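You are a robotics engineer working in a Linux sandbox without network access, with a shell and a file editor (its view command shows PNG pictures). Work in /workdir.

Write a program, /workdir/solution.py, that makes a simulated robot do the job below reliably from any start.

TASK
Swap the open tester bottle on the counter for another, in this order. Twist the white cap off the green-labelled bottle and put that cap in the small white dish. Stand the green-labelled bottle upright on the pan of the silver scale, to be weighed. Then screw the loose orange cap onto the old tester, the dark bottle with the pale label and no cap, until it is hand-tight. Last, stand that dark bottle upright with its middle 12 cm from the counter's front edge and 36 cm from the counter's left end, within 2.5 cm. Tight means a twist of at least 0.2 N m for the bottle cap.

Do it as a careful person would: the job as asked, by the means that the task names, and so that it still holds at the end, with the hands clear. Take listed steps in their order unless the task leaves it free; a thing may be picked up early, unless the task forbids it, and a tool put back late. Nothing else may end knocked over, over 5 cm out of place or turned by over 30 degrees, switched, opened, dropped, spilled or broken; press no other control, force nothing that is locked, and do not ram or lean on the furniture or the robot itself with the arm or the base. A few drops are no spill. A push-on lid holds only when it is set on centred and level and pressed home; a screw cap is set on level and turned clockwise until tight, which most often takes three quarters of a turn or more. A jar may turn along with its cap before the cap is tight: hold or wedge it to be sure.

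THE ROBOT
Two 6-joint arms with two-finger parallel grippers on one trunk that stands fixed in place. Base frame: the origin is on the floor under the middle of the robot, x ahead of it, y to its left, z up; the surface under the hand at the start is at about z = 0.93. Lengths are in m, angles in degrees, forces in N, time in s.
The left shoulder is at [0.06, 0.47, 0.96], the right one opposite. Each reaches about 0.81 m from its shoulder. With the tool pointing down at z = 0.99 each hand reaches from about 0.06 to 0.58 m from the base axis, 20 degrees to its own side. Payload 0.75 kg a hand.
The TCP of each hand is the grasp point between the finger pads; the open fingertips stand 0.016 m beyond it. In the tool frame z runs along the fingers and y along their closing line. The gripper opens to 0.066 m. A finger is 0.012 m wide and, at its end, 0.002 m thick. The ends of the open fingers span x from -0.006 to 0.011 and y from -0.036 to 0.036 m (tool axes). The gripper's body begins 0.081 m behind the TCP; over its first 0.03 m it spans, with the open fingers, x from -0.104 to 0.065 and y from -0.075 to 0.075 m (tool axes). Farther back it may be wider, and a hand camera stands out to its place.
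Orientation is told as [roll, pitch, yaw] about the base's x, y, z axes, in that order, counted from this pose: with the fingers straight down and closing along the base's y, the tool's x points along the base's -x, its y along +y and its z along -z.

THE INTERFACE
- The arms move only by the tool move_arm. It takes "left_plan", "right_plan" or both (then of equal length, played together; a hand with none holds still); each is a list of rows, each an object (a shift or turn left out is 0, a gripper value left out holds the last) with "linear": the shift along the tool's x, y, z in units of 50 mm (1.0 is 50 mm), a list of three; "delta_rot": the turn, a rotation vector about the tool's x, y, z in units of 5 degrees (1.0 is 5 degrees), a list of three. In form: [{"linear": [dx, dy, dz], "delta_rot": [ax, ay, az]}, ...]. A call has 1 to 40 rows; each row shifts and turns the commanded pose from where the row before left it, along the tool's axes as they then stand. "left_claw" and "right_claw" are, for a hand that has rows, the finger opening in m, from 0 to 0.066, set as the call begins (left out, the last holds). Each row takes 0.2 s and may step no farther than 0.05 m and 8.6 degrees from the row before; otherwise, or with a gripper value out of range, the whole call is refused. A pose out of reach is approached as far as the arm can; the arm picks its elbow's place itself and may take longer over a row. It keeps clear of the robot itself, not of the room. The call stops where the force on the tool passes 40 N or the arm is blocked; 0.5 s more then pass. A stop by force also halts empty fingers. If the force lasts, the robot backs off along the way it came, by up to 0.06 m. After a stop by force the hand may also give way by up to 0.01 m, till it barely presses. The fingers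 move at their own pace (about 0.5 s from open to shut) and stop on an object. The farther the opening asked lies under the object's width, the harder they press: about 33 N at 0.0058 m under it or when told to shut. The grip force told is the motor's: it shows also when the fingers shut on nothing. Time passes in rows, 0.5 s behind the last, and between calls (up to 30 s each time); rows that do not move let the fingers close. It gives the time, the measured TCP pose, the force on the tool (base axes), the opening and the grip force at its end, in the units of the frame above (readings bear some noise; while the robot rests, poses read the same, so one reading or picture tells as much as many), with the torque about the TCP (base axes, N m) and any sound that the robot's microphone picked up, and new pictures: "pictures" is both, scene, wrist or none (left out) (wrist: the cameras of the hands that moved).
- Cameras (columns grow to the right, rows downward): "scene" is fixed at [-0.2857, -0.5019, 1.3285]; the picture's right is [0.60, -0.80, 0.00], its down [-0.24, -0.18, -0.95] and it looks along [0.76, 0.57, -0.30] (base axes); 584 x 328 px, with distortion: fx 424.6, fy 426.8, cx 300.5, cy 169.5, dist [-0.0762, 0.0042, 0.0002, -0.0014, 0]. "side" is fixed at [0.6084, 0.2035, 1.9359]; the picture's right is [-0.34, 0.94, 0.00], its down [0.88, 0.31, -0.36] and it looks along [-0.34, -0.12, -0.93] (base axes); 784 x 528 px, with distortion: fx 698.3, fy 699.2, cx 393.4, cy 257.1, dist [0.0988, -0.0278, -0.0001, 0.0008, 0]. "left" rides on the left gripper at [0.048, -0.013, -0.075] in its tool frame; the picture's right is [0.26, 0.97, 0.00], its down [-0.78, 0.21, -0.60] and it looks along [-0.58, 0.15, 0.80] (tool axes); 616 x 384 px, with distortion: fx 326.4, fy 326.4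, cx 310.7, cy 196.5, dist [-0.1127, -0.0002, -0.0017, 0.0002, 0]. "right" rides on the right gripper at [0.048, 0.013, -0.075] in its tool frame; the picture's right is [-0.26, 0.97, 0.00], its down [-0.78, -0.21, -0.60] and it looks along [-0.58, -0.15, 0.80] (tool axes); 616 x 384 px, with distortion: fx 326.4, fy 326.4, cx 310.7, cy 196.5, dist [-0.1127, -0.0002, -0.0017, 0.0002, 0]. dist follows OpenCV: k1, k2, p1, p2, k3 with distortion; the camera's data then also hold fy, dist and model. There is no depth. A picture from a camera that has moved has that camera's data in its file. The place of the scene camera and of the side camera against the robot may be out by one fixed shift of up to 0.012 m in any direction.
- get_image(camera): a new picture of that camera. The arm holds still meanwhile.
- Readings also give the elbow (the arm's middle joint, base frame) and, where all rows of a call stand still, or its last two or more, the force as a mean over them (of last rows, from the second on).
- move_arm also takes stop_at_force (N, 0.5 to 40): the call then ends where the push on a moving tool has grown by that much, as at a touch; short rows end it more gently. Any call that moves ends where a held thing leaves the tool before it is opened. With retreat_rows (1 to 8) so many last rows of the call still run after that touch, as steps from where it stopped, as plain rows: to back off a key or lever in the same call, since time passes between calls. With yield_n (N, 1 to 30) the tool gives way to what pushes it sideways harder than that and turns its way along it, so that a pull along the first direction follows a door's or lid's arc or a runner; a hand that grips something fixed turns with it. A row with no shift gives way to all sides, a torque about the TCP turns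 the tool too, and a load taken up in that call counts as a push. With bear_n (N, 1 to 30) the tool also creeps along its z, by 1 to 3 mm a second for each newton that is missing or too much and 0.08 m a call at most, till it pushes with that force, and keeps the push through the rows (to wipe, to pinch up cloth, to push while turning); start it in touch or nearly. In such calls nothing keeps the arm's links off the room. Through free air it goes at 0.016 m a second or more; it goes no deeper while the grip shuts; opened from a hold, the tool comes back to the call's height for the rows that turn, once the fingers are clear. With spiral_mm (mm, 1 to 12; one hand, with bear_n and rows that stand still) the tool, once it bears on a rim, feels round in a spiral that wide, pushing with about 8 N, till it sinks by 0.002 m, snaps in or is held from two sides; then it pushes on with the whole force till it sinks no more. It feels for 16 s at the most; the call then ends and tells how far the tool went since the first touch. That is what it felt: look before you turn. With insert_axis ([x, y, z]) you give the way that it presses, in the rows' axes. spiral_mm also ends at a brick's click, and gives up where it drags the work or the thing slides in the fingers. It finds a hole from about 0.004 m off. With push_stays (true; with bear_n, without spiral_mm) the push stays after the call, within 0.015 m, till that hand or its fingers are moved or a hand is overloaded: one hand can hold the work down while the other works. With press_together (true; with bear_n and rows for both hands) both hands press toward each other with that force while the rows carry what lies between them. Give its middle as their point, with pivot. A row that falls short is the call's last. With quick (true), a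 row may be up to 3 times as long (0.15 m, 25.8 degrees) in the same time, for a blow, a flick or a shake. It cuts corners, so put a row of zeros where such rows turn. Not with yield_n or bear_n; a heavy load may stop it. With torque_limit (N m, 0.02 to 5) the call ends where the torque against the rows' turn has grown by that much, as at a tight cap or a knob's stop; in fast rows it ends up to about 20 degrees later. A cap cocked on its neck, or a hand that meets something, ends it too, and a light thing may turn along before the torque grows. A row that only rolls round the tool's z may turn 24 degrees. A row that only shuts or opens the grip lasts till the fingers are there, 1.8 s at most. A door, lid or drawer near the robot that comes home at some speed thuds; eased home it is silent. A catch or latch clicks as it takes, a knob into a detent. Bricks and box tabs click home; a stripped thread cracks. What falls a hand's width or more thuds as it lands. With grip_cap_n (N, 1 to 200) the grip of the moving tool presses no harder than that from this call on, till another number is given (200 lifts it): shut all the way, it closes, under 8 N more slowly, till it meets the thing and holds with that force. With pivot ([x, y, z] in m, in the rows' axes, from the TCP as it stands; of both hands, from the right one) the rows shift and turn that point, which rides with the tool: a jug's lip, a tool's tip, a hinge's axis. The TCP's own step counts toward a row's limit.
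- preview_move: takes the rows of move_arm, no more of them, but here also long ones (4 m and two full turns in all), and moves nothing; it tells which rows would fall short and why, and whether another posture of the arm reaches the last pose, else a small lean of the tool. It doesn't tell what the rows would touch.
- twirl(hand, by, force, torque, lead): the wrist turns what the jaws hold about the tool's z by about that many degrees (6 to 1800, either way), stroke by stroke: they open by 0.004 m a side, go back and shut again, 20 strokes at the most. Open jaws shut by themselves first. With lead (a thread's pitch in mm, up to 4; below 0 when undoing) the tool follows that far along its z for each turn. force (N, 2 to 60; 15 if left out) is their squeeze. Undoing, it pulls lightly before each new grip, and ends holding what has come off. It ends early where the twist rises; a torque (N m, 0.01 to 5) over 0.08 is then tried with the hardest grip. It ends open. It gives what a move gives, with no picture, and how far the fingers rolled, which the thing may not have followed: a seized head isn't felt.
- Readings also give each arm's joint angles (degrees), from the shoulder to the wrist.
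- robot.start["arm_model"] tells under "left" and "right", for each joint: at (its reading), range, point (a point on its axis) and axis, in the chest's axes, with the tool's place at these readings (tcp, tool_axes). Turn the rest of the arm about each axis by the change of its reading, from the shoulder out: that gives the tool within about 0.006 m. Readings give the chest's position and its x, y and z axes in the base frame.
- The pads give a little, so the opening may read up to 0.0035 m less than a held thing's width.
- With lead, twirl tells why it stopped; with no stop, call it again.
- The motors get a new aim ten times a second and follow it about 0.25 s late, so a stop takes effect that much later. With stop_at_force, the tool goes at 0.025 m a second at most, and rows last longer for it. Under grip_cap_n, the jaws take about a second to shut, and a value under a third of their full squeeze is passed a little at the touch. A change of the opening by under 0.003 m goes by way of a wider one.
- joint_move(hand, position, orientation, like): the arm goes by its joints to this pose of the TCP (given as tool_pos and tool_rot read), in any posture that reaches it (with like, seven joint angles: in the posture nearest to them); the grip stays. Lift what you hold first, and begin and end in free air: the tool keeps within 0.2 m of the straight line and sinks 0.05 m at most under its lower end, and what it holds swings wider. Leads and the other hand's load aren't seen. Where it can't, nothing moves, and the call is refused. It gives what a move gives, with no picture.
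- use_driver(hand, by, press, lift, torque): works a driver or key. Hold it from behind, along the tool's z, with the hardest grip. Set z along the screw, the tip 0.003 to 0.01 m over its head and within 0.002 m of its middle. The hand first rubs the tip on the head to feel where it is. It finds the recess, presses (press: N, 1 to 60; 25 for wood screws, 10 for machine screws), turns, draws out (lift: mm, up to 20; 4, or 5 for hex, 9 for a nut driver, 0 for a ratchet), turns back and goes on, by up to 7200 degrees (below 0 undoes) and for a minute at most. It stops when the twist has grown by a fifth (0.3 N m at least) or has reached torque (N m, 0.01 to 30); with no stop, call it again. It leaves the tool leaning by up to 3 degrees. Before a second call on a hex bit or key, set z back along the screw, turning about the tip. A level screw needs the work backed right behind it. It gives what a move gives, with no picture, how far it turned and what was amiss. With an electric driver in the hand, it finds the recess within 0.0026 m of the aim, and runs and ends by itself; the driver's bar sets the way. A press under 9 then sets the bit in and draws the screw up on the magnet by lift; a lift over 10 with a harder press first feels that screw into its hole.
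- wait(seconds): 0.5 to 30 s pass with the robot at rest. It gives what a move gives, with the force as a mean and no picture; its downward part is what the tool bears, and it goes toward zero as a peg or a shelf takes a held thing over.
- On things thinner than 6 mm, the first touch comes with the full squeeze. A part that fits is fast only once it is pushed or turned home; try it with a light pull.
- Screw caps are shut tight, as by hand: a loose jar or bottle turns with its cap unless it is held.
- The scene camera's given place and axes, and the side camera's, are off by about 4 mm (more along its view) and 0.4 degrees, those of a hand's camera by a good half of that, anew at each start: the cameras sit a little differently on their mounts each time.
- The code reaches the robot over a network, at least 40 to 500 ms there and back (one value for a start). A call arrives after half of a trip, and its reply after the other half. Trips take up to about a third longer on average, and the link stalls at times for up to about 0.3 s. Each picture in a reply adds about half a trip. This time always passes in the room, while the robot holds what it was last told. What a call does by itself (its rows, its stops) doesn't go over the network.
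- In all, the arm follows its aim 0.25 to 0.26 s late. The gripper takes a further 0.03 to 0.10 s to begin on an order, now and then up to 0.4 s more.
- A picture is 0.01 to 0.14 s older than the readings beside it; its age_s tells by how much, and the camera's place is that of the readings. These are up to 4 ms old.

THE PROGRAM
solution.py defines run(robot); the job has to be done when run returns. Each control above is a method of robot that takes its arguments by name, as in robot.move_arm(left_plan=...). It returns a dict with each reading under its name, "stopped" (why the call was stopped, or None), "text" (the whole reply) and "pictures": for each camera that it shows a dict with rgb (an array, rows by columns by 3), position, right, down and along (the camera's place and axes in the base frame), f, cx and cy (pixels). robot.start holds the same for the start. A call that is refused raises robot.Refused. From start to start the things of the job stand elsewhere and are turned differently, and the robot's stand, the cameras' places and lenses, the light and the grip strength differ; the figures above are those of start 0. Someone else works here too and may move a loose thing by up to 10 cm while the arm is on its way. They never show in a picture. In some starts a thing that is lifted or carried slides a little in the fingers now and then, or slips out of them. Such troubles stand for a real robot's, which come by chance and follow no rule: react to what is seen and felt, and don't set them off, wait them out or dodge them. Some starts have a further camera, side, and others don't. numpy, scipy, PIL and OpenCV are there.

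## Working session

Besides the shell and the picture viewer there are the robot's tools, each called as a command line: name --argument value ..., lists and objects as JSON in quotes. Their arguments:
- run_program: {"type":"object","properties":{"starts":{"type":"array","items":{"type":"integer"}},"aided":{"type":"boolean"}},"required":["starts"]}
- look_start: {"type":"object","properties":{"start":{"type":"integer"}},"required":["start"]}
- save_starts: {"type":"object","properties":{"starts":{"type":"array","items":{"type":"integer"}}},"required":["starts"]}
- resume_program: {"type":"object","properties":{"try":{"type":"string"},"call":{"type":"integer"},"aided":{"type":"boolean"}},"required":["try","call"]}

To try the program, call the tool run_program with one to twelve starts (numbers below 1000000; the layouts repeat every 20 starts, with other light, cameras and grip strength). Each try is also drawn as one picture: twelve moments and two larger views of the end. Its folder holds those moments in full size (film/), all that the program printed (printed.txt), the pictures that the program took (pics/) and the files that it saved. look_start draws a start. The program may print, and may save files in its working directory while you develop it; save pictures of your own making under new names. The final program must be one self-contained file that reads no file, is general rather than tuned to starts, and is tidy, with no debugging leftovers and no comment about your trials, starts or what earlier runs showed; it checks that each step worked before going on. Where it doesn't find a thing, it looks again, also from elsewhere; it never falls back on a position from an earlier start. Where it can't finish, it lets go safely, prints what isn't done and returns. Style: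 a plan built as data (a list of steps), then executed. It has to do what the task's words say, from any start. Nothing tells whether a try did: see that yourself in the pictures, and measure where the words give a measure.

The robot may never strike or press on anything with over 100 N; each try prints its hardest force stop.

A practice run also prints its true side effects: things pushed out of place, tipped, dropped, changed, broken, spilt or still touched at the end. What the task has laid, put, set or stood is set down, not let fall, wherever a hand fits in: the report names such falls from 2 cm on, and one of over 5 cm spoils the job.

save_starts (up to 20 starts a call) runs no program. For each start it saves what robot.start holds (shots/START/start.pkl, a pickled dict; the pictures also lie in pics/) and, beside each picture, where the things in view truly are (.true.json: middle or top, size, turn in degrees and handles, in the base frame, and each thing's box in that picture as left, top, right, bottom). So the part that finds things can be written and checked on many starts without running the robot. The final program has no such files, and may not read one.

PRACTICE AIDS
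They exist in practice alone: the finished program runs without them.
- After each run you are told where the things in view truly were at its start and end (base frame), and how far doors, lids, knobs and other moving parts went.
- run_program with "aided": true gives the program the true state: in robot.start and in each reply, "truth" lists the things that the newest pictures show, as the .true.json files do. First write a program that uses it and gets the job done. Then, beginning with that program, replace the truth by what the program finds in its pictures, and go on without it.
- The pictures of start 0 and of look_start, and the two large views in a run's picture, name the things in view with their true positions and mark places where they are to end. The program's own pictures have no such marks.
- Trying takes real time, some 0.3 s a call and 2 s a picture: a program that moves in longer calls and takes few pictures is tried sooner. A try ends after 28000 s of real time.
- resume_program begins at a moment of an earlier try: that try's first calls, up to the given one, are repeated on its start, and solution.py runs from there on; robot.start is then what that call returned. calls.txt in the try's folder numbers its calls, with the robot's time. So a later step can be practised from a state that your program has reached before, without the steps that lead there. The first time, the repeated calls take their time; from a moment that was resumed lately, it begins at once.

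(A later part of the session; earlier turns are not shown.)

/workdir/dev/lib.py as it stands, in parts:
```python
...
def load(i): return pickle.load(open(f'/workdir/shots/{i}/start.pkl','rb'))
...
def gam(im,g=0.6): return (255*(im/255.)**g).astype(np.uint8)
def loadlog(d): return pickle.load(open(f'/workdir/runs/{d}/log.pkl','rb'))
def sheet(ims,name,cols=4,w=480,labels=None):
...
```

run_program --starts '[0,2,3,7,11,12,13,16]' --aided true

```text
start 0: the program ran to its end; ended at 69 s after 48 calls; force stops 0; side effects: none; picture: runs/005_start0/film.png
truly, at the start (base frame, m): spirulina bottle middle [0.45, -0.06, 0.974], turned -90.0 degrees; bottle cap middle [0.45, -0.06, 1.013], turned -90.0 degrees; sample dish middle [0.396, -0.262, 0.947], turned 54.0 degrees; scale pan top [0.498, 0.12, 0.948], turned -90.0 degrees; lutein bottle middle [0.56, -0.1, 0.979], turned -90.0 degrees; stocking counter top [0.61, -0.501, 0.93], turned -90.0 degrees; scale tare button middle [0.394, 0.065, 0.949], slid to -0.0 (shut 0.0, open 0.002); bottle cap middle [0.57, -0.21, 0.936], turned -90.0 degrees; bottle cap middle [0.545, -0.45, 1.036], turned -30.0 degrees; collagen bottle middle [0.545, -0.45, 0.987], turned -30.0 degrees; bottle cap middle [0.675, -0.18, 1.008], turned 66.0 degrees; scale middle [0.48, 0.12, 0.939], turned -90.0 degrees; bottle cap middle [0.67, -0.33, 1.008], turned -80.0 degrees; sample bottle middle [0.675, -0.18, 0.971], turned 66.0 degrees; sample bottle middle [0.67, -0.33, 0.971], turned -80.0 degrees
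truly, at the end (base frame, m): spirulina bottle middle [0.45, -0.06, 0.974], turned -90.0 degrees; bottle cap middle [0.45, -0.06, 1.013], turned -90.0 degrees; sample dish middle [0.396, -0.262, 0.947], turned 54.0 degrees; scale pan top [0.498, 0.12, 0.948], turned -90.0 degrees; lutein bottle middle [0.56, -0.1, 0.979], turned -90.0 degrees; stocking counter top [0.61, -0.501, 0.93], turned -90.0 degrees; bottle cap middle [0.545, -0.45, 1.036], turned -30.0 degrees; collagen bottle middle [0.545, -0.45, 0.987], turned -30.0 degrees; bottle cap middle [0.56, -0.58, 1.016], turned -15.0 degrees; calcium bottle middle [0.56, -0.58, 0.976], turned -15.0 degrees; bottle cap middle [0.54, -0.68, 1.009], turned -60.0 degrees; zinc bottle middle [0.54, -0.68, 0.972], turned -60.0 degrees; bottle cap middle [0.64, -0.49, 1.008], turned 40.0 degrees; vitamin bottle middle [0.64, -0.49, 0.971], turned 40.0 degrees; bottle cap middle [0.645, -0.67, 1.032], turned 170.0 degrees; bottle cap middle [0.67, -0.33, 1.008], turned -80.0 degrees
truly, parts that move: scale tare button slides from 0 (shut) to 2 (open) mm: -0 at the start, -0 to -0 on the way, -0 at the end; cards drawer slides from 0 (shut) to 400 (open) mm: 0 at the start, 0 to 0 on the way, 0 at the end; printer power switch turns from -12 (shut) to 12 (open) degrees: 12 at the start, 12 to 12 on the way, 12 at the end
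left [np.float64(4.5), np.float64(1.3), np.float64(1.2)]
left [np.float64(1.8), np.float64(1.3), np.float64(0.7)]
left [np.float64(3.2), np.float64(4.1), np.float64(3.2)]
left [np.float64(1.2), np.float64(3.0), np.float64(4.8)]
left [np.float64(1.8), np.float64(1.2), np.float64(2.0)]
left [np.float64(5.5), np.float64(2.3), np.float64(0.6)]
right [np.float64(2.7), np.float64(1.4), np.float64(0.9)]
right [np.float64(3.2), np.float64(1.5), np.float64(1.0)]
right [np.float64(2.0), np.float64(3.4), np.float64(3.5)]
right [np.float64(0.7), np.float64(2.6), np.float64(1.3)]
right [np.float64(2.0), np.float64(2.3), np.float64(2.0)]
right [np.float64(5.0), np.float64(2.0), np.float64(1.2)]
calls 49 pics 14 cpu 0

start 2: the program ran to its end; ended at 92 s after 48 calls; force stops 0; side effects: none; picture: runs/005_start2/film.png
truly, at the start (base frame, m): spirulina bottle middle [0.5, -0.11, 0.974], turned -90.0 degrees; bottle cap middle [0.5, -0.11, 1.013], turned -90.0 degrees; sample dish middle [0.557, -0.359, 0.947], turned 116.0 degrees; scale pan top [0.548, 0.07, 0.948], turned -90.0 degrees; lutein bottle middle [0.596, -0.142, 0.979], turned 124.0 degrees; stocking counter top [0.66, -0.552, 0.93], turned -90.0 degrees; bottle cap middle [0.595, -0.5, 1.036], turned -30.0 degrees; bottle cap middle [0.62, -0.26, 0.936], turned -90.0 degrees; scale tare button middle [0.444, 0.015, 0.949], slid to -0.0 (shut 0.0, open 0.002); collagen bottle middle [0.595, -0.5, 0.987], turned -30.0 degrees
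truly, at the end (base frame, m): spirulina bottle middle [0.5, -0.11, 0.974], turned -90.0 degrees; bottle cap middle [0.5, -0.11, 1.013], turned -90.0 degrees; sample dish middle [0.557, -0.359, 0.947], turned 116.0 degrees; scale pan top [0.548, 0.07, 0.948], turned -90.0 degrees; lutein bottle middle [0.596, -0.142, 0.979], turned 124.0 degrees; stocking counter top [0.66, -0.552, 0.93], turned -90.0 degrees; bottle cap middle [0.595, -0.5, 1.036], turned -30.0 degrees; collagen bottle middle [0.595, -0.5, 0.987], turned -30.0 degrees; bottle cap middle [0.61, -0.63, 1.016], turned -15.0 degrees; calcium bottle middle [0.61, -0.63, 0.976], turned -15.0 degrees; bottle cap middle [0.59, -0.73, 1.009], turned -60.0 degrees; bottle cap middle [0.69, -0.54, 1.008], turned 40.0 degrees
truly, parts that move: scale tare button slides from 0 (shut) to 2 (open) mm: -0 at the start, -0 to -0 on the way, -0 at the end; printer power switch turns from -12 (shut) to 12 (open) degrees: 12 at the start, 12 to 12 on the way, 12 at the end; cards drawer slides from 0 (shut) to 400 (open) mm: 0 at the start, 0 to 0 on the way, 0 at the end
left [np.float64(4.3), np.float64(2.7), np.float64(1.1)]
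left [np.float64(1.2), np.float64(1.2), np.float64(1.0)]
left [np.float64(3.0), np.float64(2.1), np.float64(0.8)]
left [np.float64(4.1), np.float64(2.9), np.float64(0.7)]
left [np.float64(7.0), np.float64(2.8), np.float64(3.6)]
left [np.float64(4.7), np.float64(0.7), np.float64(0.7)]
right [np.float64(3.2), np.float64(2.2), np.float64(2.2)]
right [np.float64(1.8), np.float64(1.7), np.float64(0.9)]
right [np.float64(3.0), np.float64(3.0), np.float64(3.3)]
right [np.float64(2.7), np.float64(1.9), np.float64(4.1)]
right [np.float64(1.4), np.float64(1.0), np.float64(1.7)]
right [np.float64(7.1), np.float64(2.7), np.float64(0.2)]
calls 49 pics 14 cpu 0

start 3: the program ran to its end; ended at 68 s after 48 calls; force stops 0; side effects: none; picture: runs/005_start3/film.png
truly, at the start (base frame, m): spirulina bottle middle [0.45, -0.16, 0.974], turned -90.0 degrees; bottle cap middle [0.45, -0.16, 1.013], turned -90.0 degrees; sample dish middle [0.32, -0.306, 0.947], turned 12.0 degrees; scale pan top [0.498, 0.02, 0.948], turned -90.0 degrees; lutein bottle middle [0.559, -0.19, 0.979], turned 11.0 degrees; stocking counter top [0.61, -0.602, 0.93], turned -90.0 degrees; scale tare button middle [0.394, -0.035, 0.949], slid to -0.0 (shut 0.0, open 0.002); bottle cap middle [0.57, -0.31, 0.936], turned -90.0 degrees; bottle cap middle [0.545, -0.55, 1.036], turned -30.0 degrees; collagen bottle middle [0.545, -0.55, 0.987], turned -30.0 degrees; bottle cap middle [0.675, -0.28, 1.008], turned 66.0 degrees; bottle cap middle [0.67, -0.43, 1.008], turned -80.0 degrees; sample bottle middle [0.675, -0.28, 0.971], turned 66.0 degrees; scale middle [0.48, 0.02, 0.939], turned -90.0 degrees
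truly, at the end (base frame, m): spirulina bottle middle [0.45, -0.16, 0.974], turned -90.0 degrees; bottle cap middle [0.45, -0.16, 1.013], turned -90.0 degrees; sample dish middle [0.32, -0.306, 0.947], turned 12.0 degrees; scale pan top [0.498, 0.02, 0.948], turned -90.0 degrees; lutein bottle middle [0.559, -0.19, 0.979], turned 11.0 degrees; stocking counter top [0.61, -0.602, 0.93], turned -90.0 degrees; bottle cap middle [0.545, -0.55, 1.036], turned -30.0 degrees; collagen bottle middle [0.545, -0.55, 0.987], turned -30.0 degrees; bottle cap middle [0.56, -0.68, 1.016], turned -15.0 degrees; calcium bottle middle [0.56, -0.68, 0.976], turned -15.0 degrees; bottle cap middle [0.57, -0.31, 0.936], turned -90.0 degrees; bottle cap middle [0.64, -0.59, 1.008], turned 40.0 degrees; bottle cap middle [0.67, -0.43, 1.008], turned -80.0 degrees; vitamin bottle middle [0.64, -0.59, 0.971], turned 40.0 degrees; bottle cap middle [0.54, -0.78, 1.009], turned -60.0 degrees; sample bottle middle [0.67, -0.43, 0.971], turned -80.0 degrees
truly, parts that move: scale tare button slides from 0 (shut) to 2 (open) mm: -0 at the start, -0 to -0 on the way, -0 at the end; spray bottle trigger turns from 0 (shut) to 20 (open) degrees: -0 at the start, -0 to -0 on the way, -0 at the end; printer power switch turns from -12 (shut) to 12 (open) degrees: 12 at the start, 12 to 12 on the way, 12 at the end; print button slides from 0 (shut) to 3 (open) mm: -0 at the start, -0 to -0 on the way, -0 at the end; cards drawer slides from 0 (shut) to 400 (open) mm: 0 at the start, 0 to 0 on the way, 0 at the end
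left [np.float64(2.7), np.float64(1.8), np.float64(1.0)]
left [np.float64(1.8), np.float64(1.3), np.float64(0.8)]
left [np.float64(2.1), np.float64(0.5), np.float64(0.7)]
left [np.float64(3.7), np.float64(7.1), np.float64(4.4)]
left [np.float64(2.7), np.float64(1.2), np.float64(1.3)]
left [np.float64(6.3), np.float64(2.6), np.float64(1.1)]
right [np.float64(3.8), np.float64(2.2), np.float64(0.5)]
right [np.float64(1.6), np.float64(1.4), np.float64(1.2)]
right [np.float64(2.5), np.float64(2.7), np.float64(4.4)]
right [np.float64(2.3), np.float64(1.5), np.float64(1.3)]
right [np.float64(2.7), np.float64(1.8), np.float64(0.9)]
right [np.float64(5.0), np.float64(1.8), np.float64(0.4)]
calls 49 pics 14 cpu 0

start 7: the program ran to its end; ended at 69 s after 48 calls; force stops 0; side effects: none; picture: runs/005_start7/film.png
truly, at the start (base frame, m): spirulina bottle middle [0.45, 0.24, 0.974], turned -90.0 degrees; bottle cap middle [0.45, 0.24, 1.013], turned -90.0 degrees; sample dish middle [0.464, -0.026, 0.947], turned -163.0 degrees; scale pan top [0.498, 0.42, 0.948], turned -90.0 degrees; lutein bottle middle [0.571, 0.211, 0.979], turned 12.0 degrees; scale tare button middle [0.394, 0.365, 0.949], slid to -0.0 (shut 0.0, open 0.002); bottle cap middle [0.54, -0.38, 1.009], turned -60.0 degrees; scale middle [0.48, 0.42, 0.939], turned -90.0 degrees; bottle cap middle [0.535, -0.62, 1.017], turned -70.0 degrees; zinc bottle middle [0.54, -0.38, 0.972], turned -60.0 degrees; fish oil bottle middle [0.535, -0.62, 0.975], turned -70.0 degrees; bottle cap middle [0.56, -0.28, 1.016], turned -15.0 degrees; calcium bottle middle [0.56, -0.28, 0.976], turned -15.0 degrees; bottle cap middle [0.645, -0.37, 1.032], turned 170.0 degrees; bottle cap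 middle [0.64, -0.59, 1.032], turned -50.0 degrees; bottle cap middle [0.56, -0.73, 1.036], turned -80.0 degrees
truly, at the end (base frame, m): spirulina bottle middle [0.45, 0.24, 0.974], turned -90.0 degrees; bottle cap middle [0.45, 0.24, 1.013], turned -90.0 degrees; sample dish middle [0.464, -0.026, 0.947], turned -163.0 degrees; scale pan top [0.498, 0.42, 0.948], turned -90.0 degrees; lutein bottle middle [0.571, 0.211, 0.979], turned 12.0 degrees; scale tare button middle [0.394, 0.365, 0.949], slid to -0.0 (shut 0.0, open 0.002); scale middle [0.48, 0.42, 0.939], turned -90.0 degrees; bottle cap middle [0.54, -0.38, 1.009], turned -60.0 degrees; bottle cap middle [0.535, -0.62, 1.017], turned -70.0 degrees; zinc bottle middle [0.54, -0.38, 0.972], turned -60.0 degrees; fish oil bottle middle [0.535, -0.62, 0.975], turned -70.0 degrees; bottle cap middle [0.56, -0.28, 1.016], turned -15.0 degrees; calcium bottle middle [0.56, -0.28, 0.976], turned -15.0 degrees; bottle cap middle [0.645, -0.37, 1.032], turned 170.0 degrees; bottle cap middle [0.64, -0.59, 1.032], turned -50.0 degrees; bottle cap middle [0.56, -0.73, 1.036], turned -80.0 degrees
truly, parts that move: scale tare button slides from 0 (shut) to 2 (open) mm: -0 at the start, -0 to -0 on the way, -0 at the end
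left [np.float64(3.7), np.float64(2.7), np.float64(1.3)]
left [np.float64(3.3), np.float64(2.8), np.float64(1.8)]
left [np.float64(3.6), np.float64(0.5), np.float64(1.7)]
left [np.float64(2.8), np.float64(2.4), np.float64(4.1)]
left [np.float64(6.3), np.float64(1.4), np.float64(0.9)]
left [np.float64(4.3), np.float64(2.3), np.float64(1.5)]
right [np.float64(5.2), np.float64(2.5), np.float64(0.9)]
right [np.float64(2.3), np.float64(1.8), np.float64(0.8)]
right [np.float64(1.9), np.float64(1.8), np.float64(1.2)]
right [np.float64(3.5), np.float64(1.6), np.float64(5.3)]
right [np.float64(3.4), np.float64(1.8), np.float64(1.4)]
right [np.float64(4.9), np.float64(1.8), np.float64(0.7)]
calls 49 pics 14 cpu 0

start 11: the program ran to its end; ended at 73 s after 48 calls; force stops 0; side effects: none; picture: runs/005_start11/film.png
truly, at the start (base frame, m): spirulina bottle middle [0.45, -0.16, 0.974], turned -90.0 degrees; bottle cap middle [0.45, -0.16, 1.013], turned -90.0 degrees; sample dish middle [0.508, -0.41, 0.947], turned 1.0 degrees; scale pan top [0.498, 0.02, 0.948], turned -90.0 degrees; lutein bottle middle [0.571, -0.198, 0.979], turned 162.0 degrees; stocking counter top [0.61, -0.602, 0.93], turned -90.0 degrees; scale tare button middle [0.394, -0.035, 0.949], slid to -0.0 (shut 0.0, open 0.002); bottle cap middle [0.57, -0.31, 0.936], turned -90.0 degrees; scale middle [0.48, 0.02, 0.939], turned -90.0 degrees; bottle cap middle [0.675, -0.28, 1.008], turned 66.0 degrees; bottle cap middle [0.545, -0.55, 1.036], turned -30.0 degrees
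truly, at the end (base frame, m): spirulina bottle middle [0.45, -0.16, 0.974], turned -90.0 degrees; bottle cap middle [0.45, -0.16, 1.013], turned -90.0 degrees; sample dish middle [0.508, -0.41, 0.947], turned 1.0 degrees; scale pan top [0.498, 0.02, 0.948], turned -90.0 degrees; lutein bottle middle [0.571, -0.198, 0.979], turned 162.0 degrees; stocking counter top [0.61, -0.602, 0.93], turned -90.0 degrees; bottle cap middle [0.545, -0.55, 1.036], turned -30.0 degrees; collagen bottle middle [0.545, -0.55, 0.987], turned -30.0 degrees; bottle cap middle [0.56, -0.68, 1.016], turned -15.0 degrees; calcium bottle middle [0.56, -0.68, 0.976], turned -15.0 degrees; bottle cap middle [0.57, -0.31, 0.936], turned -90.0 degrees; bottle cap middle [0.64, -0.59, 1.008], turned 40.0 degrees; bottle cap middle [0.67, -0.43, 1.008], turned -80.0 degrees; vitamin bottle middle [0.64, -0.59, 0.971], turned 40.0 degrees; bottle cap middle [0.54, -0.78, 1.009], turned -60.0 degrees; sample bottle middle [0.67, -0.43, 0.971], turned -80.0 degrees
truly, parts that move: scale tare button slides from 0 (shut) to 2 (open) mm: -0 at the start, -0 to -0 on the way, -0 at the end; spray bottle trigger turns from 0 (shut) to 20 (open) degrees: -0 at the start, -0 to -0 on the way, -0 at the end; printer power switch turns from -12 (shut) to 12 (open) degrees: 12 at the start, 12 to 12 on the way, 12 at the end; print button slides from 0 (shut) to 3 (open) mm: -0 at the start, -0 to -0 on the way, -0 at the end; cards drawer slides from 0 (shut) to 400 (open) mm: 0 at the start, 0 to 0 on the way, 0 at the end
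left [np.float64(4.2), np.float64(1.6), np.float64(0.5)]
left [np.float64(2.1), np.float64(0.9), np.float64(1.1)]
left [np.float64(2.6), np.float64(1.0), np.float64(4.4)]
left [np.float64(4.1), np.float64(8.2), np.float64(3.3)]
left [np.float64(2.9), np.float64(1.7), np.float64(1.7)]
left [np.float64(7.2), np.float64(3.6), np.float64(0.9)]
right [np.float64(2.8), np.float64(1.7), np.float64(0.7)]
right [np.float64(2.6), np.float64(0.6), np.float64(2.0)]
right [np.float64(3.6), np.float64(1.6), np.float64(2.4)]
right [np.float64(3.2), np.float64(5.2), np.float64(4.3)]
right [np.float64(3.6), np.float64(2.4), np.float64(0.7)]
right [np.float64(4.1), np.float64(1.4), np.float64(0.7)]
calls 49 pics 14 cpu 0

start 12: the program ran to its end; ended at 86 s after 48 calls; force stops 0; side effects: none; picture: runs/005_start12/film.png
truly, at the start (base frame, m): spirulina bottle middle [0.45, -0.11, 0.974], turned -90.0 degrees; bottle cap middle [0.45, -0.11, 1.013], turned -90.0 degrees; sample dish middle [0.432, -0.268, 0.947], turned 120.0 degrees; scale pan top [0.498, 0.07, 0.948], turned -90.0 degrees; lutein bottle middle [0.576, -0.131, 0.979], turned 166.0 degrees; scale tare button middle [0.394, 0.015, 0.949], slid to -0.0 (shut 0.0, open 0.002); bottle cap middle [0.57, -0.26, 0.936], turned -90.0 degrees; bottle cap middle [0.545, -0.5, 1.036], turned -30.0 degrees; scale middle [0.48, 0.07, 0.939], turned -90.0 degrees; bottle cap middle [0.675, -0.23, 1.008], turned 66.0 degrees; collagen bottle middle [0.545, -0.5, 0.987], turned -30.0 degrees
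truly, at the end (base frame, m): spirulina bottle middle [0.45, -0.11, 0.974], turned -90.0 degrees; bottle cap middle [0.45, -0.11, 1.013], turned -90.0 degrees; sample dish middle [0.432, -0.268, 0.947], turned 120.0 degrees; scale pan top [0.498, 0.07, 0.948], turned -90.0 degrees; lutein bottle middle [0.576, -0.131, 0.979], turned 166.0 degrees; stocking counter top [0.61, -0.552, 0.93], turned -90.0 degrees; bottle cap middle [0.545, -0.5, 1.036], turned -30.0 degrees; collagen bottle middle [0.545, -0.5, 0.987], turned -30.0 degrees; bottle cap middle [0.56, -0.63, 1.016], turned -15.0 degrees; calcium bottle middle [0.56, -0.63, 0.976], turned -15.0 degrees; bottle cap middle [0.64, -0.54, 1.008], turned 40.0 degrees; vitamin bottle middle [0.64, -0.54, 0.971], turned 40.0 degrees; zinc bottle middle [0.54, -0.73, 0.972], turned -60.0 degrees; bottle cap middle [0.57, -0.26, 0.936], turned -90.0 degrees; bottle cap middle [0.67, -0.38, 1.008], turned -80.0 degrees
truly, parts that move: scale tare button slides from 0 (shut) to 2 (open) mm: -0 at the start, -0 to -0 on the way, -0 at the end; cards drawer slides from 0 (shut) to 400 (open) mm: 0 at the start, 0 to 0 on the way, 0 at the end; printer power switch turns from -12 (shut) to 12 (open) degrees: 12 at the start, 12 to 12 on the way, 12 at the end; print button slides from 0 (shut) to 3 (open) mm: -0 at the start, -0 to -0 on the way, -0 at the end
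left [np.float64(3.5), np.float64(1.7), np.float64(1.1)]
left [np.float64(1.7), np.float64(2.5), np.float64(1.1)]
left [np.float64(4.6), np.float64(7.2), np.float64(3.8)]
left [np.float64(3.3), np.float64(2.6), np.float64(4.3)]
left [np.float64(3.2), np.float64(1.8), np.float64(1.6)]
left [np.float64(9.6), np.float64(5.1), np.float64(1.0)]
right [np.float64(4.0), np.float64(1.0), np.float64(0.9)]
right [np.float64(2.3), np.float64(1.0), np.float64(1.9)]
right [np.float64(3.2), np.float64(2.8), np.float64(2.5)]
right [np.float64(4.0), np.float64(6.8), np.float64(3.4)]
right [np.float64(3.3), np.float64(2.5), np.float64(1.0)]
right [np.float64(6.2), np.float64(2.7), np.float64(1.2)]
calls 49 pics 14 cpu 0

start 13: the program ran to its end; ended at 77 s after 48 calls; force stops 0; side effects: none; picture: runs/005_start13/film.png
truly, at the start (base frame, m): spirulina bottle middle [0.45, -0.06, 0.974], turned -90.0 degrees; bottle cap middle [0.45, -0.06, 1.013], turned -90.0 degrees; sample dish middle [0.524, -0.325, 0.947], turned 94.0 degrees; scale pan top [0.498, 0.12, 0.948], turned -90.0 degrees; lutein bottle middle [0.547, -0.087, 0.979], turned 67.0 degrees; stocking counter top [0.61, -0.502, 0.93], turned -90.0 degrees; bottle cap middle [0.57, -0.21, 0.936], turned -90.0 degrees; scale tare button middle [0.394, 0.065, 0.949], slid to -0.0 (shut 0.0, open 0.002); bottle cap middle [0.545, -0.45, 1.036], turned -30.0 degrees; collagen bottle middle [0.545, -0.45, 0.987], turned -30.0 degrees; bottle cap middle [0.675, -0.18, 1.008], turned 66.0 degrees; bottle cap middle [0.67, -0.33, 1.008], turned -80.0 degrees; sample bottle middle [0.675, -0.18, 0.971], turned 66.0 degrees; scale middle [0.48, 0.12, 0.939], turned -90.0 degrees
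truly, at the end (base frame, m): spirulina bottle middle [0.45, -0.06, 0.974], turned -90.0 degrees; bottle cap middle [0.45, -0.06, 1.013], turned -90.0 degrees; sample dish middle [0.524, -0.325, 0.947], turned 94.0 degrees; scale pan top [0.498, 0.12, 0.948], turned -90.0 degrees; lutein bottle middle [0.547, -0.087, 0.979], turned 67.0 degrees; stocking counter top [0.61, -0.502, 0.93], turned -90.0 degrees; bottle cap middle [0.545, -0.45, 1.036], turned -30.0 degrees; collagen bottle middle [0.545, -0.45, 0.987], turned -30.0 degrees; bottle cap middle [0.56, -0.58, 1.016], turned -15.0 degrees; calcium bottle middle [0.56, -0.58, 0.976], turned -15.0 degrees; bottle cap middle [0.54, -0.68, 1.009], turned -60.0 degrees; zinc bottle middle [0.54, -0.68, 0.972], turned -60.0 degrees; bottle cap middle [0.64, -0.49, 1.008], turned 40.0 degrees; vitamin bottle middle [0.64, -0.49, 0.971], turned 40.0 degrees; bottle cap middle [0.645, -0.67, 1.032], turned 170.0 degrees; bottle cap middle [0.67, -0.33, 1.008], turned -80.0 degrees
truly, parts that move: scale tare button slides from 0 (shut) to 2 (open) mm: -0 at the start, -0 to -0 on the way, -0 at the end; spray bottle trigger turns from 0 (shut) to 20 (open) degrees: -0 at the start, -0 to -0 on the way, -0 at the end; cards drawer slides from 0 (shut) to 400 (open) mm: 0 at the start, 0 to 0 on the way, 0 at the end; printer power switch turns from -12 (shut) to 12 (open) degrees: 12 at the start, 12 to 12 on the way, 12 at the end
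left [np.float64(3.8), np.float64(2.7), np.float64(0.5)]
left [np.float64(1.3), np.float64(1.2), np.float64(1.4)]
left [np.float64(4.8), np.float64(3.2), np.float64(4.0)]
left [np.float64(1.6), np.float64(4.4), np.float64(3.4)]
left [np.float64(1.5), np.float64(1.9), np.float64(1.4)]
left [np.float64(4.9), np.float64(1.5), np.float64(0.7)]
right [np.float64(3.4), np.float64(1.8), np.float64(1.5)]
right [np.float64(1.9), np.float64(1.8), np.float64(1.7)]
right [np.float64(3.0), np.float64(2.3), np.float64(4.4)]
right [np.float64(2.3), np.float64(1.5), np.float64(5.5)]
right [np.float64(1.6), np.float64(1.7), np.float64(0.9)]
right [np.float64(5.9), np.float64(3.2), np.float64(1.5)]
calls 49 pics 14 cpu 0

start 16: the program ran to its end; ended at 77 s after 48 calls; force stops 0; side effects: none; picture: runs/005_start16/film.png
truly, at the start (base frame, m): spirulina bottle middle [0.45, -0.16, 0.974], turned -90.0 degrees; bottle cap middle [0.45, -0.16, 1.013], turned -90.0 degrees; sample dish middle [0.329, -0.362, 0.947], turned -2.0 degrees; scale pan top [0.498, 0.02, 0.948], turned -90.0 degrees; lutein bottle middle [0.567, -0.185, 0.979], turned -58.0 degrees; stocking counter top [0.61, -0.602, 0.93], turned -90.0 degrees; bottle cap middle [0.545, -0.55, 1.036], turned -30.0 degrees; bottle cap middle [0.57, -0.31, 0.936], turned -90.0 degrees; collagen bottle middle [0.545, -0.55, 0.987], turned -30.0 degrees; scale tare button middle [0.394, -0.035, 0.949], slid to -0.0 (shut 0.0, open 0.002); bottle cap middle [0.67, -0.43, 1.008], turned -80.0 degrees; bottle cap middle [0.675, -0.28, 1.008], turned 66.0 degrees; sample bottle middle [0.67, -0.43, 0.971], turned -80.0 degrees; sample bottle middle [0.675, -0.28, 0.971], turned 66.0 degrees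; bottle cap middle [0.64, -0.59, 1.008], turned 40.0 degrees
truly, at the end (base frame, m): spirulina bottle middle [0.45, -0.16, 0.974], turned -90.0 degrees; bottle cap middle [0.45, -0.16, 1.013], turned -90.0 degrees; sample dish middle [0.329, -0.362, 0.947], turned -2.0 degrees; scale pan top [0.498, 0.02, 0.948], turned -90.0 degrees; lutein bottle middle [0.567, -0.185, 0.979], turned -58.0 degrees; stocking counter top [0.61, -0.602, 0.93], turned -90.0 degrees; bottle cap middle [0.545, -0.55, 1.036], turned -30.0 degrees; collagen bottle middle [0.545, -0.55, 0.987], turned -30.0 degrees; bottle cap middle [0.56, -0.68, 1.016], turned -15.0 degrees; calcium bottle middle [0.56, -0.68, 0.976], turned -15.0 degrees; bottle cap middle [0.57, -0.31, 0.936], turned -90.0 degrees; bottle cap middle [0.64, -0.59, 1.008], turned 40.0 degrees; bottle cap middle [0.67, -0.43, 1.008], turned -80.0 degrees; vitamin bottle middle [0.64, -0.59, 0.971], turned 40.0 degrees; sample bottle middle [0.67, -0.43, 0.971], turned -80.0 degrees
truly, parts that move: scale tare button slides from 0 (shut) to 2 (open) mm: -0 at the start, -0 to -0 on the way, -0 at the end; spray bottle trigger turns from 0 (shut) to 20 (open) degrees: -0 at the start, -0 to -0 on the way, -0 at the end; printer power switch turns from -12 (shut) to 12 (open) degrees: 12 at the start, 12 to 12 on the way, 12 at the end; print button slides from 0 (shut) to 3 (open) mm: -0 at the start, -0 to -0 on the way, -0 at the end; cards drawer slides from 0 (shut) to 400 (open) mm: 0 at the start, 0 to 0 on the way, 0 at the end
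left [np.float64(3.2), np.float64(2.2), np.float64(0.8)]
left [np.float64(2.5), np.float64(1.2), np.float64(0.3)]
left [np.float64(2.6), np.float64(2.0), np.float64(1.9)]
left [np.float64(3.3), np.float64(2.4), np.float64(3.6)]
left [np.float64(4.4), np.float64(1.7), np.float64(0.7)]
left [np.float64(3.4), np.float64(1.0), np.float64(1.3)]
right [np.float64(4.4), np.float64(2.4), np.float64(1.2)]
right [np.float64(2.8), np.float64(1.7), np.float64(1.0)]
right [np.float64(2.0), np.float64(1.5), np.float64(1.1)]
right [np.float64(3.4), np.float64(4.3), np.float64(5.6)]
right [np.float64(2.3), np.float64(0.7), np.float64(0.9)]
right [np.float64(5.8), np.float64(1.1), np.float64(0.8)]
calls 49 pics 14 cpu 0
```

```bash
cd /workdir; python3 - <<'E'
import pickle,glob,numpy as np,cv2
np.set_printoptions(precision=2,suppress=True,linewidth=170)
D=[(f,)+d for f in sorted(glob.glob('runs/005_*/data.pkl')) for d in pickle.load(open(f,'rb'))]
lag=np.degrees([d[3]-d[4] for d in D]); way=np.array([d[5] for d in D]); k=np.array([d[2] for d in D]); tq=np.array([[0]+[d[7][j,5+j] for j in range(1,5)]+[0] for d in D])
err=np.degrees([d[4]-d[6] for d in D])
for j in range(6):
    for s in(-1,1):
        m=(way[:,j]==s)&(k==0)
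        if m.sum()>3:
            A=np.c_[np.ones(m.sum()),tq[m,j]]; c=np.linalg.lstsq(A,lag[m,j],rcond=None)[0]
            print(j,s,m.sum(),'mean',lag[m,j].mean().round(2),'sd',lag[m,j].std().round(2),'fit',c,'res',(lag[m,j]-A@c).std().round(2),'tq',tq[m,j].min().round(1),tq[m,j].max().round(1))
for kk in range(3): print(kk,err[k==kk].std(0))
for i in list(range(6,15))+list(range(24,33)): print(D[i][1],k[i],way[i],'lag',lag[i],'err',err[i],round(D[i][8]*1e3,1))
E
python3 - <<'E'
import sys; sys.path.insert(0,'/workdir/dev')
import lib
for d in('005_start2',):
  L=lib.loadlog(d); lib.sheet([lib.gam(p['rgb'],.8) for n,a,r in L for h,p in r['pictures'].items() if h in('left','right')],'a',3,600)
E
```

```text
0 -1 32 mean -0.11 sd 0.23 fit [-0.11  0.  ] res 0.23 tq 0.0 0.0
0 1 64 mean 0.12 sd 0.17 fit [0.12 0.  ] res 0.17 tq 0.0 0.0
1 -1 48 mean -1.46 sd 0.54 fit [-0.6  -0.24] res 0.16 tq 1.9 6.6
1 1 48 mean -0.11 sd 0.33 fit [ 0.56 -0.12] res 0.23 tq 3.0 8.0
2 -1 48 mean -0.79 sd 0.43 fit [-0.33 -0.12] res 0.43 tq 3.7 3.9
2 1 48 mean 0.04 sd 0.25 fit [-1.88  0.52] res 0.25 tq 3.6 3.8
3 -1 18 mean -0.0 sd 0.09 fit [-0.05 47.93] res 0.07 tq -0.0 0.0
3 1 29 mean 0.05 sd 0.1 fit [ 0.09 47.22] res 0.07 tq -0.0 0.0
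4 -1 48 mean -0.29 sd 0.25 fit [-0.27 -0.2 ] res 0.25 tq 0.0 0.2
4 1 48 mean 0.16 sd 0.21 fit [ 0.21 -1.02] res 0.21 tq 0.0 0.1
5 -1 48 mean -0.18 sd 0.29 fit [-0.18  0.  ] res 0.29 tq 0.0 0.0
5 1 48 mean 0.15 sd 0.18 fit [0.15 0.  ] res 0.18 tq 0.0 0.0
0 [0.22 0.59 0.4  0.15 0.26 0.3 ]
1 [0.17 0.39 0.26 0.11 0.23 0.2 ]
2 [0.11 0.21 0.24 0.12 0.22 0.17]
left 0 [ 1.  1. -1.  0.  1.  1.] lag [ 0.29 -0.41 -0.49  0.01 -0.02  0.09] err [-0.2   0.52 -0.41 -0.01  0.    0.17] 3.2
left 1 [ 1. -1.  1.  0.  0. -1.] lag [ 0.22 -1.95  0.25  0.01 -0.13 -0.25] err [ 0.01  0.49  0.08 -0.01  0.11  0.07] 4.1
left 2 [ 0. -1.  0.  0. -1.  0.] lag [ 0.25 -1.91 -0.2  -0.16 -0.1   0.18] err [-0.03  0.11  0.46  0.17 -0.22 -0.43] 3.2
left 0 [ 1.  1. -1. -1. -1. -1.] lag [ 0.11 -0.67 -0.03  0.04 -0.75 -0.45] err [ 0.12  0.41 -0.58 -0.19  0.58  0.23] 1.2
left 1 [-1. -1.  1.  1. -1. -1.] lag [-0.08 -2.28  0.51  0.25 -0.41 -0.21] err [ 0.09  0.4  -0.23 -0.1  -0.16 -0.17] 3.0
left 2 [ 0. -1.  1.  0.  1.  1.] lag [-0.02 -2.52  0.3  -0.04 -0.39  0.11] err [-0.06  0.36  0.14  0.29  0.37  0.03] 4.8
left 0 [-1. -1.  1. -1.  1.  1.] lag [-0.2  -2.2   0.3  -0.01 -0.09  0.01] err [ 0.15 -0.21  0.04 -0.01 -0.19  0.11] 1.8
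left 1 [-1.  1.  0.  0.  1. -1.] lag [-0.19 -0.32  0.14  0.   -0.08 -0.38] err [ 0.04 -0.23  0.16 -0.01 -0.07  0.11] 1.2
left 2 [ 0.  1. -1.  0.  0. -1.] lag [-0.18 -0.42 -0.35 -0.01 -0.42 -0.46] err [-0.01  0.04  0.15  0.01  0.34  0.11] 2.0
right 0 [ 1.  1. -1.  1.  1.  1.] lag [ 0.06 -0.29 -0.58 -0.06  0.09  0.21] err [ 0.09  0.5  -0.83  0.19  0.51 -0.14] 2.0
right 1 [ 0. -1.  1. -1. -1.  1.] lag [-0.06 -1.81  0.1  -0.15 -0.23  0.  ] err [ 0.12  0.49 -0.09  0.    0.15  0.16] 3.4
right 2 [-1. -1.  0.  0. -1. -1.] lag [-0.12 -2.14  0.15 -0.16 -0.28 -0.17] err [-0.15  0.48 -0.06  0.01  0.1   0.06] 3.5
right 0 [ 1.  1. -1.  0. -1. -1.] lag [-0.04 -0.19 -0.8   0.13 -0.4  -0.17] err [ 0.13  0.05 -0.03 -0.28  0.14  0.02] 0.7
right 1 [-1.  0.  0.  1. -1.  0.] lag [-0.23 -0.4  -0.47  0.2   0.09 -0.1 ] err [ 0.06  0.21 -0.33 -0.2  -0.44 -0.08] 2.6
right 2 [ 0. -1.  1.  1.  1.  0.] lag [-0.22 -2.15  0.17  0.33  0.07 -0.02] err [-0.01  0.15 -0.1  -0.19  0.17 -0.08] 1.3
right 0 [-1. -1.  1.  1.  1.  1.] lag [ 0.07 -2.35  0.19 -0.11  0.07  0.35] err [-0.28  0.25 -0.05  0.38  0.05 -0.29] 2.0
right 1 [ 1. -1.  0. -1.  0.  1.] lag [ 0.21 -2.24  0.11 -0.16 -0.3   0.25] err [-0.21 -0.04  0.08  0.01  0.37  0.01] 2.3
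right 2 [ 1.  0.  0.  0. -1.  0.] lag [ 0.16 -2.12 -0.05 -0.07 -0.39  0.15] err [-0.02 -0.12  0.16 -0.09  0.35  0.11] 2.0
```

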